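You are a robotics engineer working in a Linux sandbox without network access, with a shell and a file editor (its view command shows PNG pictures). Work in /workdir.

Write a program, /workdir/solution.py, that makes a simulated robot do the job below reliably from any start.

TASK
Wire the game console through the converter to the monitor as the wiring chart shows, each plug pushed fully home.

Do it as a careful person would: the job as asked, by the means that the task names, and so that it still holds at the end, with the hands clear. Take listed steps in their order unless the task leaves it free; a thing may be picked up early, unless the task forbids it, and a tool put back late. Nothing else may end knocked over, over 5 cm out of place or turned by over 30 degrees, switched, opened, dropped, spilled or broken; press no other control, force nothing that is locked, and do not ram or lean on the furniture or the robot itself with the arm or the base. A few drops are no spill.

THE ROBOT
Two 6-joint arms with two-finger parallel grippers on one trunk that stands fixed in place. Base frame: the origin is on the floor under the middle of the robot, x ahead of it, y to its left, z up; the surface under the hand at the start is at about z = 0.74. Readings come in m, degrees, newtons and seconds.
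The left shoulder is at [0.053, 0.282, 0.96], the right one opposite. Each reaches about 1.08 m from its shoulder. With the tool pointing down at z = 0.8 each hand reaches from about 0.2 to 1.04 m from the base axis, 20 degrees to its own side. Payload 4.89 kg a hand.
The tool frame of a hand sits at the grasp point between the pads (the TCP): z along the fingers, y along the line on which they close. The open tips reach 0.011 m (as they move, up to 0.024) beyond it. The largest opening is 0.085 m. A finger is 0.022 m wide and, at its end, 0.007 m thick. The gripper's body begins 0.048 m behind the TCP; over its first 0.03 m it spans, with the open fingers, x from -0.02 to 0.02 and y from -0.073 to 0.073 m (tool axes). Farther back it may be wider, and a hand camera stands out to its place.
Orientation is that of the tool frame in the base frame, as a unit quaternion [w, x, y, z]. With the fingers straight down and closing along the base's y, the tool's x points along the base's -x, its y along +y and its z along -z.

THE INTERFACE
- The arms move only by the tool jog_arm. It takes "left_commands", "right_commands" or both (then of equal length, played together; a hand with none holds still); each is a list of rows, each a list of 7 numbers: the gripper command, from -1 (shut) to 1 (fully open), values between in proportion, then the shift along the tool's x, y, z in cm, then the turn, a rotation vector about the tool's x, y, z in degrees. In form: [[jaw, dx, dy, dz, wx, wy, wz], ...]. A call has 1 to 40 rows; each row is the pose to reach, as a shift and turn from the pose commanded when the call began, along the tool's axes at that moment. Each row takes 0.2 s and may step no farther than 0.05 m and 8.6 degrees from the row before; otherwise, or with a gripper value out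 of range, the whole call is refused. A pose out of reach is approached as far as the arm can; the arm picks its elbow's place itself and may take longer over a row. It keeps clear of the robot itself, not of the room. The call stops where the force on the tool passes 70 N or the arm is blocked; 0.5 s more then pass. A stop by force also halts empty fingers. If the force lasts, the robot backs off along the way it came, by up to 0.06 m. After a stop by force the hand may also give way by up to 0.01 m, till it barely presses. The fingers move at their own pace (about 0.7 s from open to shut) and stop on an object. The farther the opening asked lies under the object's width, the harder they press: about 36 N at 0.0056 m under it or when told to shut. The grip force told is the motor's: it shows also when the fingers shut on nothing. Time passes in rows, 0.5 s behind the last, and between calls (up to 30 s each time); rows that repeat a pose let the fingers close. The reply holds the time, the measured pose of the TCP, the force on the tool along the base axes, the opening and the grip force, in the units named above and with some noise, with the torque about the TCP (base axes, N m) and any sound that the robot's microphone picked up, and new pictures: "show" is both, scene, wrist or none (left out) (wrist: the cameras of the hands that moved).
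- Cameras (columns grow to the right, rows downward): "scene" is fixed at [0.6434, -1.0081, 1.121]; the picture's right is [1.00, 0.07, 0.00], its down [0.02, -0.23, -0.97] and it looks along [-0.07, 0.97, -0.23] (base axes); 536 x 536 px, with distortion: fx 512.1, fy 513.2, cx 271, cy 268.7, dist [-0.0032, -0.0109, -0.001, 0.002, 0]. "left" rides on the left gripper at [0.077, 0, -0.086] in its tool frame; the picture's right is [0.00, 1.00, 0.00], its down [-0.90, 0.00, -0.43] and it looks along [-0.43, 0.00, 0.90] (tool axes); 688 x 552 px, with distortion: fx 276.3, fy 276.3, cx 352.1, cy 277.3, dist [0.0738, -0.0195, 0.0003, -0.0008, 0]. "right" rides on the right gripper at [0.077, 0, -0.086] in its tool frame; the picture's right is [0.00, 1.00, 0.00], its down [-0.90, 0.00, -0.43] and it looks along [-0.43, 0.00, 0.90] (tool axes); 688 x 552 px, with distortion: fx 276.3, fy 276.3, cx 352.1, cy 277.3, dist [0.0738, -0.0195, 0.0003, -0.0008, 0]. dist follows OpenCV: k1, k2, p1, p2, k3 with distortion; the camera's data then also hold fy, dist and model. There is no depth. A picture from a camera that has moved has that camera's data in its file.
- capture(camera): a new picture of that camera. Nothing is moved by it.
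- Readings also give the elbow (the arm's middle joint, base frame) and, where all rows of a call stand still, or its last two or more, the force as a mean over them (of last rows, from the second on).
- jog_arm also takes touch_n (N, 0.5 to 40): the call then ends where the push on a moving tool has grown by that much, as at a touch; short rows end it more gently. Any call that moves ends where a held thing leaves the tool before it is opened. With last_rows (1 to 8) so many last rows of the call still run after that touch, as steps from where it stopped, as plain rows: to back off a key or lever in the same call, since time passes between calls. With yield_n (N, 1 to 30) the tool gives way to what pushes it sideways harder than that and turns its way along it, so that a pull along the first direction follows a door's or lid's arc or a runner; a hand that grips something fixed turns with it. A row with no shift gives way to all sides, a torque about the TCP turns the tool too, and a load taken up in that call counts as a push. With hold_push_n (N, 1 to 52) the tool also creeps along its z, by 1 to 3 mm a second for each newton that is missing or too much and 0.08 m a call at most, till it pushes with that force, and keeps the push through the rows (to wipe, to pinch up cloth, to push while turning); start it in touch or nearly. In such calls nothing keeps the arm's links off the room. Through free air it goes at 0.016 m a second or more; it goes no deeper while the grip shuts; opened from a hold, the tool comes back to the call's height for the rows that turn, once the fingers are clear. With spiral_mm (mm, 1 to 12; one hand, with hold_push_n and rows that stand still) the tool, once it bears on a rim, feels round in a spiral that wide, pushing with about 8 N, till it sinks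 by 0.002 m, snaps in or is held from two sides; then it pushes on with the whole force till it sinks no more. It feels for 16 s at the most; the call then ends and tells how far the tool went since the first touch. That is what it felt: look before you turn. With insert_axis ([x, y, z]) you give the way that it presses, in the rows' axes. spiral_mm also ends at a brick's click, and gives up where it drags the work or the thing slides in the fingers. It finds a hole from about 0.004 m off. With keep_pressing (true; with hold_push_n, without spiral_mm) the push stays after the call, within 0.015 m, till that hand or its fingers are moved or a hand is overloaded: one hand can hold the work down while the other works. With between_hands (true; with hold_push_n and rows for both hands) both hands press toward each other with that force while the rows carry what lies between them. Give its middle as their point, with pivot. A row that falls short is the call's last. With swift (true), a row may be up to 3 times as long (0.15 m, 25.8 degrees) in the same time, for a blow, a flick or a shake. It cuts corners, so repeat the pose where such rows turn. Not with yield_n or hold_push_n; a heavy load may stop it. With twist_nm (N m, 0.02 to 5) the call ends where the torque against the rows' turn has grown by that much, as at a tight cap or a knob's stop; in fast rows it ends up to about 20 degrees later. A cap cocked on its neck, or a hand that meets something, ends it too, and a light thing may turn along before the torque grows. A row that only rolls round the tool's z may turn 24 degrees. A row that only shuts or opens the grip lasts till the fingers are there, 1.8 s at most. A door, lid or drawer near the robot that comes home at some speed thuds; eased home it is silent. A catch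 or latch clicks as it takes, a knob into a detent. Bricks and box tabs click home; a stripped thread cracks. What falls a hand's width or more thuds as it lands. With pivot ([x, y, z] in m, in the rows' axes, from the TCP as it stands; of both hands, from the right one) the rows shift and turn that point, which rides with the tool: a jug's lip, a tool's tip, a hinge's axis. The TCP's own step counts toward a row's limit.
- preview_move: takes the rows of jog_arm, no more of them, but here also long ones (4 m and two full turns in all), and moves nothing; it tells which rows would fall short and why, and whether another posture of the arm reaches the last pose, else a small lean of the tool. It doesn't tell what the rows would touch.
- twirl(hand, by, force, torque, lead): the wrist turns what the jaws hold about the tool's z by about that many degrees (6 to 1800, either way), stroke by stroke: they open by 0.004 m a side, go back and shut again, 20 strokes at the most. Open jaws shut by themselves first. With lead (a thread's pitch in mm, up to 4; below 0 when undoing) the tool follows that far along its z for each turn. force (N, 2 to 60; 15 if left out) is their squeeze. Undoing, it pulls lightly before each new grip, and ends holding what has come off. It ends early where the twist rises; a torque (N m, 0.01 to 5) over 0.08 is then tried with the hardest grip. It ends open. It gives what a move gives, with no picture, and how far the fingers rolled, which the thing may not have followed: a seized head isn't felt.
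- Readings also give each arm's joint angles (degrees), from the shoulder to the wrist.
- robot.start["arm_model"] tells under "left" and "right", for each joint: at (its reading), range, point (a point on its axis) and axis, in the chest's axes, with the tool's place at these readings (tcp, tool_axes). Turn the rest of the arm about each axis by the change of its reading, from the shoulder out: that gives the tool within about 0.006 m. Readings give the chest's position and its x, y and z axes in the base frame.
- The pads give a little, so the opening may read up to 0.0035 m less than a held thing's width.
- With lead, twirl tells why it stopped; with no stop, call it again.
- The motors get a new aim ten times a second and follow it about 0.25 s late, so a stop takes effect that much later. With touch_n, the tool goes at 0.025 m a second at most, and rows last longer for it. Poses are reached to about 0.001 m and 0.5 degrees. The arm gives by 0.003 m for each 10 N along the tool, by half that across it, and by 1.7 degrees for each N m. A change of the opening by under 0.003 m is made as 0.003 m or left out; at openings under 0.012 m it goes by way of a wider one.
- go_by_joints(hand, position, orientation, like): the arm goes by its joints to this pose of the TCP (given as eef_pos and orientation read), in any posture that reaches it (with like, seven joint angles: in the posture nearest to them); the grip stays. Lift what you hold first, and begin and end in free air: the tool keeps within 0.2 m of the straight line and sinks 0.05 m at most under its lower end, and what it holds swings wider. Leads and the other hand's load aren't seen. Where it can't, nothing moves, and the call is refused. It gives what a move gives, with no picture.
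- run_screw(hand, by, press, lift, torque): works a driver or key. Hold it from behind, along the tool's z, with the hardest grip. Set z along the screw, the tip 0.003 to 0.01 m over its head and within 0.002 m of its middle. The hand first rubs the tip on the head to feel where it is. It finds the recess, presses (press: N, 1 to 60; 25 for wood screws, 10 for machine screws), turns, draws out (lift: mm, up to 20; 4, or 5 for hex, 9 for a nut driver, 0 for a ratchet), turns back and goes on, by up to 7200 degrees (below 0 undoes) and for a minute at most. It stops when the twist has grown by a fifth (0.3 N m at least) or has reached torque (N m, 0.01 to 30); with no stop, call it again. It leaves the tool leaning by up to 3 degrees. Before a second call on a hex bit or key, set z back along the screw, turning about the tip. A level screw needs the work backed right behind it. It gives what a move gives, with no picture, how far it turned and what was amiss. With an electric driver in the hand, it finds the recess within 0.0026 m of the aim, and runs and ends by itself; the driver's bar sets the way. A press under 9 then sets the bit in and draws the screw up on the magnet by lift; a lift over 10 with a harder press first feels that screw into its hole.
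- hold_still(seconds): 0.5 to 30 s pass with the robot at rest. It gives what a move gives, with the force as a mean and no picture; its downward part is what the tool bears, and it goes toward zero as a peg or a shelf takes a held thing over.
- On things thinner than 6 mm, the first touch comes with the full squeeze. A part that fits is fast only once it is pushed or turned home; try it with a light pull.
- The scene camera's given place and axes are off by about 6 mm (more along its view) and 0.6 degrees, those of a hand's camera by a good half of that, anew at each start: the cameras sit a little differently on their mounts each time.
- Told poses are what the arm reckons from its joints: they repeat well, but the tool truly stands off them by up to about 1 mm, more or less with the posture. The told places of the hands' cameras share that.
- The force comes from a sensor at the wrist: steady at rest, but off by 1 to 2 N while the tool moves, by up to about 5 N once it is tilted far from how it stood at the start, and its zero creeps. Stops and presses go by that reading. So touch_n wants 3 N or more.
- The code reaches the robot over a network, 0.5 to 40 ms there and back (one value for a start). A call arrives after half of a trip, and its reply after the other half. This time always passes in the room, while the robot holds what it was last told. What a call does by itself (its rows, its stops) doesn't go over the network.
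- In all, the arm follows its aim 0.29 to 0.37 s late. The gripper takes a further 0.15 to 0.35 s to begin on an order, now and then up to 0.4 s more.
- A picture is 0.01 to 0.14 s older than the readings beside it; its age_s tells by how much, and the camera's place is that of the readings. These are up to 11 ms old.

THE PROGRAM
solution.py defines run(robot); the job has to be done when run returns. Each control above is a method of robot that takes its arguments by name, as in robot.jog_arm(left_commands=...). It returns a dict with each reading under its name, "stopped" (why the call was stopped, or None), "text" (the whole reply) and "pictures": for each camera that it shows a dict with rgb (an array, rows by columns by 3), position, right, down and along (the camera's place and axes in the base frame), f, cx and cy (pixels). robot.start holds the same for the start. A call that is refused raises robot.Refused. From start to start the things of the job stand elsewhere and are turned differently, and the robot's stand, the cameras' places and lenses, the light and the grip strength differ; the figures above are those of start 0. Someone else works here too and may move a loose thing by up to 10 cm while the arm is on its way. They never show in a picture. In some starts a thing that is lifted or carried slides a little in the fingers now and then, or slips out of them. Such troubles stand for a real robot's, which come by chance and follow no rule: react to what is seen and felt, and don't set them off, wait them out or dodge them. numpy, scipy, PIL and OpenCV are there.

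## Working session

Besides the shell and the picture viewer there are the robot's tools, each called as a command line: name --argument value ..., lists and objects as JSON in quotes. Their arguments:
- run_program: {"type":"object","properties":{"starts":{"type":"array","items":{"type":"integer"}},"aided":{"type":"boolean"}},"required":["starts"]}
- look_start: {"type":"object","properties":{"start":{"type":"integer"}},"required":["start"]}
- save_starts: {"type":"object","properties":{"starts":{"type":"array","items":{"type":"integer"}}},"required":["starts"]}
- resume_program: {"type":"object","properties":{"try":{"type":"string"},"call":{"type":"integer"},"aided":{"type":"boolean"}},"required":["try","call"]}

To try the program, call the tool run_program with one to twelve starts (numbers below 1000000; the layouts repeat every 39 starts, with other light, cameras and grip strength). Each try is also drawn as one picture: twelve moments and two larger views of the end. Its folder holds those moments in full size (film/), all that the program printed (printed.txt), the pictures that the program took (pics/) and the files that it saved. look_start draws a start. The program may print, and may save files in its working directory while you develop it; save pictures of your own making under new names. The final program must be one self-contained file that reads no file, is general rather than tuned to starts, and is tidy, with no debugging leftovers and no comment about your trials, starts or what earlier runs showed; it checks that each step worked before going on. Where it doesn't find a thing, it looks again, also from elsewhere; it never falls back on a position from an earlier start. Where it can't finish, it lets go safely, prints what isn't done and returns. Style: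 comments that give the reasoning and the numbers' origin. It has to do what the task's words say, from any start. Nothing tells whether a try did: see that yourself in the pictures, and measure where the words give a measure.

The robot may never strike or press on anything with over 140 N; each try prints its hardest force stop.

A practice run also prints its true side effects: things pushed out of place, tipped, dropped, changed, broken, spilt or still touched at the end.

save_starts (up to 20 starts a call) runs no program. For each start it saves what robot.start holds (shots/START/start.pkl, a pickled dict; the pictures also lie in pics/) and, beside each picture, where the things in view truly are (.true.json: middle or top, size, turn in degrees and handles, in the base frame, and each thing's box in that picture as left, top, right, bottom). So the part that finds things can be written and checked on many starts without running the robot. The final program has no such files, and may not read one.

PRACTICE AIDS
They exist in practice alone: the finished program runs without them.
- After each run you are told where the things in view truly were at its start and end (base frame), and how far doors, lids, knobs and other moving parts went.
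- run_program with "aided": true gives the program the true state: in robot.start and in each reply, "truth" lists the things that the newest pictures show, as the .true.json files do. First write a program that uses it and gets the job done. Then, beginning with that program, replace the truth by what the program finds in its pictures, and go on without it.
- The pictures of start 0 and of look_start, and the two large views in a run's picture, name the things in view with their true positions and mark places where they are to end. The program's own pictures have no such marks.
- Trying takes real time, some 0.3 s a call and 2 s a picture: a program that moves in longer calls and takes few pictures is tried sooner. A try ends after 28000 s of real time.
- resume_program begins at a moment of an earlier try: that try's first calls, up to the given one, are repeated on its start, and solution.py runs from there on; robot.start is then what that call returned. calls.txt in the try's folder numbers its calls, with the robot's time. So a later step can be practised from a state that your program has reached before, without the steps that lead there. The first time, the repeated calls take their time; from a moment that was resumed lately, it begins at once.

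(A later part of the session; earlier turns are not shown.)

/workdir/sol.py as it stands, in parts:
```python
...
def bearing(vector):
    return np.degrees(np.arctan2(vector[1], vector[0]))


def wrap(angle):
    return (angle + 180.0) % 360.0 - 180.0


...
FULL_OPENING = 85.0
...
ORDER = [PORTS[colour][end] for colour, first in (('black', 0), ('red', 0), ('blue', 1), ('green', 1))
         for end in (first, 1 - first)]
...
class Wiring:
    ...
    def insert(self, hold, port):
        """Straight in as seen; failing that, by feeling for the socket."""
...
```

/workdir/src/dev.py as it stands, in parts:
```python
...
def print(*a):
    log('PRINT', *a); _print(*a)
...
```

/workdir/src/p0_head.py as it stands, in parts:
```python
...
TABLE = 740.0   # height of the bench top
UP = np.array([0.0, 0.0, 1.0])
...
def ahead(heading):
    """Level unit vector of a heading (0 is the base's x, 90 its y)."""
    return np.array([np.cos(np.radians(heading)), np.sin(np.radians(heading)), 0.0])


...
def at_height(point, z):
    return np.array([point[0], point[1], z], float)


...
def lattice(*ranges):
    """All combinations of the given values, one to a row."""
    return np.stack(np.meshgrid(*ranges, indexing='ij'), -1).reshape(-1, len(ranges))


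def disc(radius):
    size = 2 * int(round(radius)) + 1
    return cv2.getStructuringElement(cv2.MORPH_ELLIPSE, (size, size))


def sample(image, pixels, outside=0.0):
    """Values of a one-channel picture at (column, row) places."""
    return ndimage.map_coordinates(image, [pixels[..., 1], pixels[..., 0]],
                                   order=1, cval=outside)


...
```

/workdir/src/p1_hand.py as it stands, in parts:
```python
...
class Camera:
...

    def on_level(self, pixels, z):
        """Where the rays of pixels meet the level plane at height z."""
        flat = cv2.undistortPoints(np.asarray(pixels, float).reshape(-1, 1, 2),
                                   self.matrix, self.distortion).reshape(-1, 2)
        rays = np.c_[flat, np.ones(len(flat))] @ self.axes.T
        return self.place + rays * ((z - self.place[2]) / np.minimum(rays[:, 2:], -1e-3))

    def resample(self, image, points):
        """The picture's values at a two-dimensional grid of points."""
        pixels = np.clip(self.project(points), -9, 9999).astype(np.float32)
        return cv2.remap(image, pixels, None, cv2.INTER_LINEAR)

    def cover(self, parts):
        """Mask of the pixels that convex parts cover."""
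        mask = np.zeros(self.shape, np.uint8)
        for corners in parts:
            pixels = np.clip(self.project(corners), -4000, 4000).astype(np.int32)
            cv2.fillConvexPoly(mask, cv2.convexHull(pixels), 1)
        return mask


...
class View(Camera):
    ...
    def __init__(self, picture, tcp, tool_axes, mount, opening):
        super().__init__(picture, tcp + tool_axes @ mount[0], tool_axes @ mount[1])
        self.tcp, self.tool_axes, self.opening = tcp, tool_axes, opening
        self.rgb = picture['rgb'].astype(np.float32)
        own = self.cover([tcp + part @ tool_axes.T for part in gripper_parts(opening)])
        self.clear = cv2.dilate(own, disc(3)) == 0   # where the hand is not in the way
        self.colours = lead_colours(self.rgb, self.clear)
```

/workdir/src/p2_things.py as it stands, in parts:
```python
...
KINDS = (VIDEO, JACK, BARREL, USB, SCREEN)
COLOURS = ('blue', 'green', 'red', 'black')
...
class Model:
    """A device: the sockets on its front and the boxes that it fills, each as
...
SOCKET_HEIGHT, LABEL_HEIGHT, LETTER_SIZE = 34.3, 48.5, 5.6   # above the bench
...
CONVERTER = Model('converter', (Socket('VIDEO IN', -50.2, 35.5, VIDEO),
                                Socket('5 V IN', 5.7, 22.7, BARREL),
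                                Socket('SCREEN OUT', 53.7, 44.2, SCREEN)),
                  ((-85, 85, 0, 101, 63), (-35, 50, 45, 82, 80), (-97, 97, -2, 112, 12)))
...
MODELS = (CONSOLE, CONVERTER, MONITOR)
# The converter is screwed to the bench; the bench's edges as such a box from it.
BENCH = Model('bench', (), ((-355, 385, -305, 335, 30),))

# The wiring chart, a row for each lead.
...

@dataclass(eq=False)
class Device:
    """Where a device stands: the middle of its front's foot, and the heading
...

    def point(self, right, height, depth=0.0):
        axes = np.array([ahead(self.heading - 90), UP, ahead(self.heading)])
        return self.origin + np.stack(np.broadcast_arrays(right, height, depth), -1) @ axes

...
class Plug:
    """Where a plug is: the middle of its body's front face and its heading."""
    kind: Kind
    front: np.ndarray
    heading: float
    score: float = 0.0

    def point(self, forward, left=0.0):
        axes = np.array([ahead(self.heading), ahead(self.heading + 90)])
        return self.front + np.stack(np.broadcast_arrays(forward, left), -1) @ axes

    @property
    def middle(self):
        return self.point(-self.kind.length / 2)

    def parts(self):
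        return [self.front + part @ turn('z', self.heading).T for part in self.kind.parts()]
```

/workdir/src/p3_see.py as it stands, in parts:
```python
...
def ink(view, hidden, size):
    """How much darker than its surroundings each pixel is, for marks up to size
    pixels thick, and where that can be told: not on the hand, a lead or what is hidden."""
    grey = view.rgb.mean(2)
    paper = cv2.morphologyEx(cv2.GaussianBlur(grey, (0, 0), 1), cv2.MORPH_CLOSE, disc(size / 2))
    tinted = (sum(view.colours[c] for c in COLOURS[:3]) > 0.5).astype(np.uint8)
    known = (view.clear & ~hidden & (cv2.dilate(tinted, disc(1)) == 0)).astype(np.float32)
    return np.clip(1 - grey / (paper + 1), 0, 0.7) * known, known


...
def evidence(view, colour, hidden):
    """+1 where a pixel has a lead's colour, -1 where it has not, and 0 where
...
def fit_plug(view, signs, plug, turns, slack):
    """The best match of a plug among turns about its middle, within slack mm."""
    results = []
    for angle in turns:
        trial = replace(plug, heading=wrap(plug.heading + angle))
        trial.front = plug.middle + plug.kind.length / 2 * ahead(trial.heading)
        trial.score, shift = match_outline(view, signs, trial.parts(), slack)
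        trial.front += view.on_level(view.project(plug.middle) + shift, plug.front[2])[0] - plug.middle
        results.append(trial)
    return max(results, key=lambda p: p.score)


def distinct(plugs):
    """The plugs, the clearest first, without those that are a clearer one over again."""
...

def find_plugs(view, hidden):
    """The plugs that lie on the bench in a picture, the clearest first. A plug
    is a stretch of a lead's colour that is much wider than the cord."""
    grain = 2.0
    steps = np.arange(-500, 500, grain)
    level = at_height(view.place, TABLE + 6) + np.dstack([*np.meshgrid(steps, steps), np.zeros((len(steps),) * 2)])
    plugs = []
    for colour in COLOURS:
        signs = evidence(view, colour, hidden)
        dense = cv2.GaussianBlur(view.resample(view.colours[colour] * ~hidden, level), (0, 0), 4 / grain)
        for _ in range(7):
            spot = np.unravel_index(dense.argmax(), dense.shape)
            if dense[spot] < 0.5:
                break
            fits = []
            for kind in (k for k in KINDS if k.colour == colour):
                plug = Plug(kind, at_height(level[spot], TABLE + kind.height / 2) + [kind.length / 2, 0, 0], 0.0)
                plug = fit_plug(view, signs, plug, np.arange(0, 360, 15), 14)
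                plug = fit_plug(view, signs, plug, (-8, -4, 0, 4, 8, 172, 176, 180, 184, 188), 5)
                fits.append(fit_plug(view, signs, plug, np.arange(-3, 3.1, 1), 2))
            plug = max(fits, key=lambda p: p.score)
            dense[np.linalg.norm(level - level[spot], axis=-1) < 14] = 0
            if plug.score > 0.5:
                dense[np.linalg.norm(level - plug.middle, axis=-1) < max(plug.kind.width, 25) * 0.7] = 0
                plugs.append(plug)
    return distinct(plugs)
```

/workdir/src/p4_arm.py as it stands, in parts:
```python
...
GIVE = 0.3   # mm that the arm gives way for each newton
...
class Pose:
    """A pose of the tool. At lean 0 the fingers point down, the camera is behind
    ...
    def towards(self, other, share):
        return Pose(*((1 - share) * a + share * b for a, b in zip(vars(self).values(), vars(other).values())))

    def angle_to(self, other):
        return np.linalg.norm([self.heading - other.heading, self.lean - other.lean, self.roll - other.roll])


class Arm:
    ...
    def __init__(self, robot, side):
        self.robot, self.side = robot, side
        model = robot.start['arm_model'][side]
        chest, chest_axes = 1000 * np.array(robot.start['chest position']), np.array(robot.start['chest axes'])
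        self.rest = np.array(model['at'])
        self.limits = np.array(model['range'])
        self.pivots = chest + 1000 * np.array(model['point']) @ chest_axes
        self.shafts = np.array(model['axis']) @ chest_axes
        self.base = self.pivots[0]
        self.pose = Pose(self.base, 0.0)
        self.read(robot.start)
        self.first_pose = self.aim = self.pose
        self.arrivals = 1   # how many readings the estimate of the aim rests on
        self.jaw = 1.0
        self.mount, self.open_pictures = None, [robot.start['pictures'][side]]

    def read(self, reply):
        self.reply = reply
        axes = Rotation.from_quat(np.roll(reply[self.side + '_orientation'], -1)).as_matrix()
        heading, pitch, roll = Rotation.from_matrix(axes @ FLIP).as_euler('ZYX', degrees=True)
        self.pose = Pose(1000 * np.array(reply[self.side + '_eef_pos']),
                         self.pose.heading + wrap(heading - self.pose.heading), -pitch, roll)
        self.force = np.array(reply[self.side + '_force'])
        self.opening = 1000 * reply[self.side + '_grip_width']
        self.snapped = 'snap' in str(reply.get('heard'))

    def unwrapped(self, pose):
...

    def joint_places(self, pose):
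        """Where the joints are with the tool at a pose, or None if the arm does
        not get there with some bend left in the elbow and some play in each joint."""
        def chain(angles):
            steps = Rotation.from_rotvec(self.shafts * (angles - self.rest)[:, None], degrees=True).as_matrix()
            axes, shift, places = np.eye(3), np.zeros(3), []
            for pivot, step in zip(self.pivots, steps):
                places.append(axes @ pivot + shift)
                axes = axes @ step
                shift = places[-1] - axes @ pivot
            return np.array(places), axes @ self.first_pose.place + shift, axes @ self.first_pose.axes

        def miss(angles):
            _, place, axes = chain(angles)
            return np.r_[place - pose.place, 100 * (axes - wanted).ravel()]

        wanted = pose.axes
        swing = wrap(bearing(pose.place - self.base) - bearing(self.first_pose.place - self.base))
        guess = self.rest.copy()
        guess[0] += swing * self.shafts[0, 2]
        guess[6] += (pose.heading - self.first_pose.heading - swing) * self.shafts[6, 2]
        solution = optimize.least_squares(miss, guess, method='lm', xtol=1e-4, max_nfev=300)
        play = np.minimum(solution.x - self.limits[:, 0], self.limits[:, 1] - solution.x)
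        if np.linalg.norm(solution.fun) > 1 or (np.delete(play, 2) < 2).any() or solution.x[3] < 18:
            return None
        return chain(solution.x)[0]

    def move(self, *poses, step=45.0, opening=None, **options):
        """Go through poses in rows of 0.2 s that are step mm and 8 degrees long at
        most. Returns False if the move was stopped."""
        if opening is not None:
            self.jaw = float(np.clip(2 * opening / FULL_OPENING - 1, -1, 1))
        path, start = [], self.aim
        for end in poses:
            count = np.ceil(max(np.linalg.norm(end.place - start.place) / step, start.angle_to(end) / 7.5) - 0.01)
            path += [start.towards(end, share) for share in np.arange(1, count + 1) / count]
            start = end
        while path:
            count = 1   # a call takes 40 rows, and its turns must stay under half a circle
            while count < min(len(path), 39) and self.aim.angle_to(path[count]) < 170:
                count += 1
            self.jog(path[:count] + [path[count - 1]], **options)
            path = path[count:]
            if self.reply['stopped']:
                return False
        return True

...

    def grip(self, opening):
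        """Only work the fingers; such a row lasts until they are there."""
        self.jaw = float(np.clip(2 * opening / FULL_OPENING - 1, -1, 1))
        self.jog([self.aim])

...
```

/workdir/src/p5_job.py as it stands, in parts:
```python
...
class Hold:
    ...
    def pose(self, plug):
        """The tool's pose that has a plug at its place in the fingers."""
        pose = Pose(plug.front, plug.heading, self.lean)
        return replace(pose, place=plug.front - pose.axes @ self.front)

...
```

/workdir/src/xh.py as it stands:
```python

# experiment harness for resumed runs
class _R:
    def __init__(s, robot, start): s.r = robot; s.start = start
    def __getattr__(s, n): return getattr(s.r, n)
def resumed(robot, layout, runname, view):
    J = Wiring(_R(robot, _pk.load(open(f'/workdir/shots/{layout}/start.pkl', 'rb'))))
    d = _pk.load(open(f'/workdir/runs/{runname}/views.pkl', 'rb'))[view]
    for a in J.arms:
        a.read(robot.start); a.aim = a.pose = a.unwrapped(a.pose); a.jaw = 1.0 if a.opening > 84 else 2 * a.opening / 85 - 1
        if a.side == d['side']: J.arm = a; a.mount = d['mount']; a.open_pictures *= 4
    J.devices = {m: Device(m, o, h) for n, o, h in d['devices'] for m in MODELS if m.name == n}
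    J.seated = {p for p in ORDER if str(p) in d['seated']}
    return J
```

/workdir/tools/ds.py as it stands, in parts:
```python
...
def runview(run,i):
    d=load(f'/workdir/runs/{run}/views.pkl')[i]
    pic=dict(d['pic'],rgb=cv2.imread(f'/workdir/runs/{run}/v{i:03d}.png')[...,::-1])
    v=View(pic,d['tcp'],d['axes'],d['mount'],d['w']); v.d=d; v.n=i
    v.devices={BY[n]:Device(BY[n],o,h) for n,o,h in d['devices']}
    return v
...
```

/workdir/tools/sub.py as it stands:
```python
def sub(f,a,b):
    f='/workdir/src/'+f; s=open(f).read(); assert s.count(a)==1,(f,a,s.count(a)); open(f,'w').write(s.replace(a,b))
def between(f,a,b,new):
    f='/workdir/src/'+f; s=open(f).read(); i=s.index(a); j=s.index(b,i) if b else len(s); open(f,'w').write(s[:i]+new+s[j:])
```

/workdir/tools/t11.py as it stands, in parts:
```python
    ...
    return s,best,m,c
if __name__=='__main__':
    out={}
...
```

```bash
cd /workdir
python - <<'E'
import sys; sys.path.insert(0,'tools')
from sub import *
sub('p1_hand.py','''    def on_level(self, pixels, z):
        """Where the rays of pixels meet the level plane at height z."""
        flat = cv2.undistortPoints(np.asarray(pixels, float).reshape(-1, 1, 2),
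                                   self.matrix, self.distortion).reshape(-1, 2)
        rays = np.c_[flat, np.ones(len(flat))] @ self.axes.T
        return self.place + rays * ((z - self.place[2]) / np.minimum(rays[:, 2:], -1e-3))
''','''    def rays(self, pixels):
        flat = cv2.undistortPoints(np.asarray(pixels, float).reshape(-1, 1, 2),
                                   self.matrix, self.distortion).reshape(-1, 2)
        return np.c_[flat, np.ones(len(flat))] @ self.axes.T

    @functools.cached_property
    def all_rays(self):
        return self.rays(lattice(*map(np.arange, self.shape))[:, ::-1]).astype(np.float32)

    def on_level(self, pixel, z):
        """Where the ray of a pixel meets the level plane at height z."""
        ray = self.rays(pixel)[0]
        return self.place + ray * (z - self.place[2]) / min(ray[2], -1e-3)
''')
sub('p1_hand.py','"""Mask of the pixels that convex parts cover."""','"""Mask of the pixels that small convex parts cover."""')
sub('p1_hand.py','cv2.fillConvexPoly(mask, cv2.convexHull(pixels), 1)\n        return mask','cv2.fillConvexPoly(mask, cv2.convexHull(pixels), 1)\n        return mask > 0')
sub('p1_hand.py','self.clear = cv2.dilate(own, disc(3)) == 0 ','self.clear = ~grown(own, 3) ')
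sub('p0_head.py','''def sample(image''','''def grown(mask, radius):
    return cv2.dilate(mask.astype(np.uint8), disc(radius)) > 0


def sample(image''')
sub('p3_see.py','''    tinted = (sum(view.colours[c] for c in COLOURS[:3]) > 0.5).astype(np.uint8)
    known = (view.clear & ~hidden & (cv2.dilate(tinted, disc(1)) == 0)).astype(np.float32)
''','''    tinted = sum(view.colours[c] for c in COLOURS if c != 'black') > 0.5
    known = (view.clear & ~hidden & ~grown(tinted, 1)).astype(np.float32)
''')
sub('p3_see.py','shift, plug.front[2])[0] - plug.middle','shift, plug.front[2]) - plug.middle')
between('p2_things.py','    def point(self, right, height, depth=0.0):','@dataclass(eq=False)\nclass Plug','''    @property
    def axes(self):
        """To the right, up and into the device, one to a row."""
        return np.array([ahead(self.heading - 90), UP, ahead(self.heading)])

    def point(self, right, height, depth=0.0):
        return self.origin + np.stack(np.broadcast_arrays(right, height, depth), -1) @ self.axes

    def mouth(self, socket):
        return self.point(socket.offset, SOCKET_HEIGHT)

    def bounds(self):
        return [(np.array([left, 0, front]), np.array([right, top, back]))
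                for left, right, front, back, top in self.model.boxes]

    def distance(self, points):
        """How far points lie from the device (0 inside it)."""
        local = (points - self.origin) @ self.axes.T
        return np.min([np.linalg.norm(local - np.clip(local, low, high), axis=-1) for low, high in self.bounds()], 0)

    def hides(self, view, margin=2.0):
        """Mask of the pixels whose rays meet the device."""
        start = (view.place - self.origin) @ self.axes.T
        pace = 1 / (self.axes @ view.all_rays.T + 1e-9)
        mask = False
        for low, high in self.bounds():
            a, b = (low - margin - start)[:, None] * pace, (high + margin - start)[:, None] * pace
            mask = mask | (np.maximum(np.minimum(a, b).max(0), 0) < np.maximum(a, b).min(0))
        return mask.reshape(view.shape)


''')
sub('p2_things.py','''# The converter is screwed to the bench; the bench's edges as such a box from it.
BENCH = Model('bench', (), ((-355, 385, -305, 335, 30),))
''','''# The converter is screwed to the bench, so the bench's top and the wall behind
# it (with a light switch that stands out) are boxes measured from the converter.
BENCH = Model('bench', (), ((-355, 385, -305, 335, 0),))
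WALL = Model('wall', (), ((-1500, 1500, 320, 900, 1500),))
''')
between('p3_see.py','def find_plugs(view, hidden):',None,'''def find_plugs(view, hidden, bench):
    """The plugs that lie on the bench in a picture, the clearest first. A plug is
    a stretch of a lead's colour that is much wider than the cord, yet no wide patch."""
    grain = 2.0
    left, right, front, back, _ = bench.model.boxes[0]
    across, depth = np.meshgrid(np.arange(left, right, grain), np.arange(front, back, grain))
    level = bench.point(across, 6, depth)
    plugs = []
    for colour in COLOURS:
        signs = evidence(view, colour, hidden)
        shares = view.resample(view.colours[colour] * ~hidden, level)
        dense = cv2.GaussianBlur(shares, (0, 0), 4 / grain)
        promise = (dense > 0.5) * (dense - 0.6 * cv2.GaussianBlur(shares, (0, 0), 14 / grain))
        for _ in range(9):
            spot = np.unravel_index(promise.argmax(), promise.shape)
            if promise[spot] < 0.3:
                break
            fits = []
            for kind in (k for k in KINDS if k.colour == colour):
                plug = Plug(kind, at_height(level[spot], TABLE + kind.height / 2) + [kind.length / 2, 0, 0], 0.0)
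                plug = fit_plug(view, signs, plug, np.arange(0, 360, 15), 14)
                plug = fit_plug(view, signs, plug, (-8, -4, 0, 4, 8, 172, 176, 180, 184, 188), 5)
                fits.append(fit_plug(view, signs, plug, np.arange(-3, 3.1, 1), 2))
            plug = max(fits, key=lambda p: p.score)
            promise[np.linalg.norm(level - level[spot], axis=-1) < 14] = 0
            if plug.score > 0.5:
                promise[np.linalg.norm(level - plug.middle, axis=-1) < max(plug.kind.width, 25) * 0.7] = 0
                plugs.append(plug)
    return distinct(plugs)
''')
E
./build.sh; cat > tools/t18.py <<'E'
from ds import *
import time
def hid(v):
    h=np.any([d.hides(v) for d in v.devices.values()],0)
    parts=[]
    for p in ORDER:
        if str(p) in v.d['seated']:
            d=v.devices[p.model]; parts+=Plug(p.socket.kind,d.mouth(p.socket),d.heading).parts()
    return h|grown(v.cover(parts),3)
if __name__=='__main__':
  for a in sys.argv[1:]:
    run,ii=a.split(':')
    for i in map(int,ii.split(',')):
        v=runview(run,i); t=time.time(); h=hid(v); t1=time.time()
        P=find_plugs(v,h,replace(v.devices[CONVERTER],model=BENCH))
        print(run[9:],i,f'{t1-t:.2f} {time.time()-t1:.2f}',' '.join(f'{p.kind.name[:3]}({p.front[0]:.0f},{p.front[1]:.0f}){p.score:.2f}' for p in P))
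E
python tools/t18.py 011_start29:3,5,36,38 011_start20:32 011_start30:3,4,5,6,7,8,87 011_start0:22,24,29,34
```

```text
29 3 0.30 1.87 scr(742,19)0.92 scr(778,46)0.91 rou(626,5)0.90 fla(654,39)0.80 sou(710,-142)0.50
29 5 0.12 1.82 fla(653,39)0.92 scr(774,42)0.92 rou(625,5)0.88 scr(723,3)0.78 sou(714,-145)0.57
29 36 0.12 1.60 sou(726,-154)0.85 sou(699,-189)0.84 rou(787,-129)0.82 rou(761,-42)0.65 rou(761,-55)0.63 rou(762,-58)0.51
29 38 0.23 1.71 sou(699,-189)0.83 sou(727,-154)0.83 rou(787,-129)0.77 rou(761,-42)0.66 rou(762,-56)0.62 rou(762,-60)0.52
20 32 0.17 1.27 sou(514,-124)0.88 sou(482,-155)0.86 rou(749,-133)0.64
30 3 0.12 1.37 rou(359,-365)0.89 sou(311,-531)0.89 vid(479,-211)0.86 vid(414,-209)0.86 fla(398,-344)0.86 sou(266,-541)0.86 scr(537,-546)0.77 scr(581,-532)0.59 scr(673,-766)0.52
30 4 0.17 1.14 vid(478,-212)0.92 vid(414,-210)0.92 rou(360,-366)0.86 fla(399,-346)0.83 scr(538,-547)0.73 scr(582,-534)0.59
30 5 0.28 1.53 fla(397,-343)0.91 rou(358,-364)0.90 sou(311,-531)0.88 scr(536,-545)0.83 scr(580,-532)0.81
30 6 0.12 1.63 vid(415,-209)0.92 sou(311,-530)0.89 sou(266,-540)0.89 rou(361,-366)0.82 fla(400,-346)0.77 vid(478,-212)0.69 scr(582,-534)0.66
30 7 0.20 1.67 sou(267,-541)0.89 rou(360,-365)0.88 sou(311,-532)0.88 vid(414,-210)0.86 fla(399,-345)0.84
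30 8 0.11 0.33 vid(479,-212)0.93 vid(415,-210)0.93
30 87 0.10 1.63 sou(262,-542)0.85 sou(306,-533)0.84
0 22 0.10 0.98 sou(651,-259)0.85
0 24 0.09 1.27 sou(658,-238)0.86
0 29 0.09 1.44 sou(783,-218)0.54 sou(671,-194)0.53 rou(688,-89)0.52 sou(675,-180)0.52 sou(676,-188)0.52 rou(673,-130)0.50
0 34 0.09 0.73 sou(768,-213)0.52
```

```bash
cd /workdir; python - <<'E'
import sys; sys.path.insert(0,'tools')
from sub import *
between('p4_arm.py','    def joint_places(self, pose):','    def grip(self, opening):','''    def skeleton(self, pose):
        """Points along the middle of the forearm and wrist with the tool at a pose,
        or None if the arm does not get there with some play left in each joint."""
        swing = wrap(bearing(pose.place - self.base) - bearing(self.first_pose.place - self.base))
        angles = self.rest.copy()
        angles[0] += swing * self.shafts[0, 2]
        angles[6] += (pose.heading - self.first_pose.heading - swing) * self.shafts[6, 2]
        wanted = pose.axes @ self.first_pose.axes.T
        for _ in range(15):   # Newton's method; a radian of the tool's turn counts as 200 mm
            steps = Rotation.from_rotvec(self.shafts * (angles - self.rest)[:, None], degrees=True).as_matrix()
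            axes, shift, joints, shafts = np.eye(3), np.zeros(3), [], []
            for pivot, shaft, step in zip(self.pivots, self.shafts, steps):
                joints.append(axes @ pivot + shift)
                shafts.append(axes @ shaft)
                axes = axes @ step
                shift = joints[-1] - axes @ pivot
            tcp = axes @ self.first_pose.place + shift
            miss = np.r_[pose.place - tcp, 200 * Rotation.from_matrix(wanted @ axes.T).as_rotvec()]
            if np.linalg.norm(miss) < 0.5:
                break
            slopes = np.c_[np.cross(shafts, tcp - joints), 200 * np.array(shafts)].T
            change = np.degrees(np.linalg.lstsq(slopes, miss, rcond=None)[0])
            angles += change * min(1.0, 25 / abs(change).max())
        else:
            return None
        play = np.delete(np.minimum(angles - self.limits[:, 0], self.limits[:, 1] - angles), 2)   # the third is rigid
        if (play < 2).any() or not 18 < angles[3] < 155:   # neither stretched out nor folded onto itself
            return None
        return np.vstack([np.linspace(joints[3], joints[4], 6), joints[5:]])

    def move(self, *poses, step=45.0, opening=None, **options):
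        """Go through poses in rows of 0.2 s that are step mm and 7.5 degrees long at
        most. Returns False if the move was stopped or fell short."""
        if opening is not None:
            self.set_opening(opening)
        path, start = [], self.aim
        for end in poses:
            count = np.ceil(max(np.linalg.norm(end.place - start.place) / step, start.angle_to(end) / 7.5) - 0.01)
            path += [start.towards(end, share) for share in np.arange(1, count + 1) / count]
            start = end
        while path:
            count = 1   # a call takes 40 rows, and its turns must stay under half a circle
            while count < min(len(path), 39) and self.aim.angle_to(path[count]) < 170:
                count += 1
            if not self.jog(path[:count] + [path[count - 1]], **options):
                return False
            path = path[count:]
        return True

    def jog(self, poses, **options):
        """One call. Its rows count from the arm's aim, which is not told. Each
        arrival in free air shows the aim to within a millimetre, so they are averaged."""
        axes, goal = self.aim.axes, poses[-1]
        rows = [[self.jaw, *((pose.place - self.aim.place) @ axes / 10).tolist(),
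                 *Rotation.from_matrix(axes.T @ pose.axes).as_rotvec(degrees=True).tolist()] for pose in poses]
        self.read(self.robot.jog_arm(**{self.side + '_commands': rows}, **options))
        load = np.linalg.norm(self.force)
        arrived = (not self.reply['stopped'] and goal.angle_to(self.pose) < 3
                   and np.linalg.norm(goal.place - self.pose.place) < 3 + GIVE * load)
        if not arrived or 'hold_push_n' in options:
            goal, self.arrivals = self.pose, 1
        elif load < 4 and goal is not self.aim:
            self.arrivals = min(self.arrivals + 1, 4)
            goal = goal.towards(self.pose, 1 / self.arrivals)
        self.aim = goal
        return arrived

    def set_opening(self, opening):
        self.jaw = float(np.clip(2 * opening / FULL_OPENING - 1, -1, 1))

''')
sub('p4_arm.py','''        self.jaw = float(np.clip(2 * opening / FULL_OPENING - 1, -1, 1))
        self.jog([self.aim])''','''        self.set_opening(opening)
        self.jog([self.aim])''')
sub('p4_arm.py','''        self.snapped = 'snap' in str(reply.get('heard'))
''','''        self.snapped = 'snap' in str(reply.get('heard'))   # a plug going home
        self.pops += str(reply.get('heard')).count('pop')  # a plug coming out
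''')
sub('p4_arm.py','''        self.pose = Pose(self.base, 0.0)
''','''        self.pose, self.pops = Pose(self.base, 0.0), 0
''')
E
grep -h "heard" runs/011_*/log.txt | sed -E "s/.*('heard'[^}]*).*/\1/" | sort | uniq -c; cp src/p5_job.py src/old_p5.txt
```

```text
      1 'heard': 'click', 'hardest press of base, trunk or arm so far': '53 N'
      2 'heard': 'pop'
     35 'heard': 'snap'
      1 'heard': 'thud'
```

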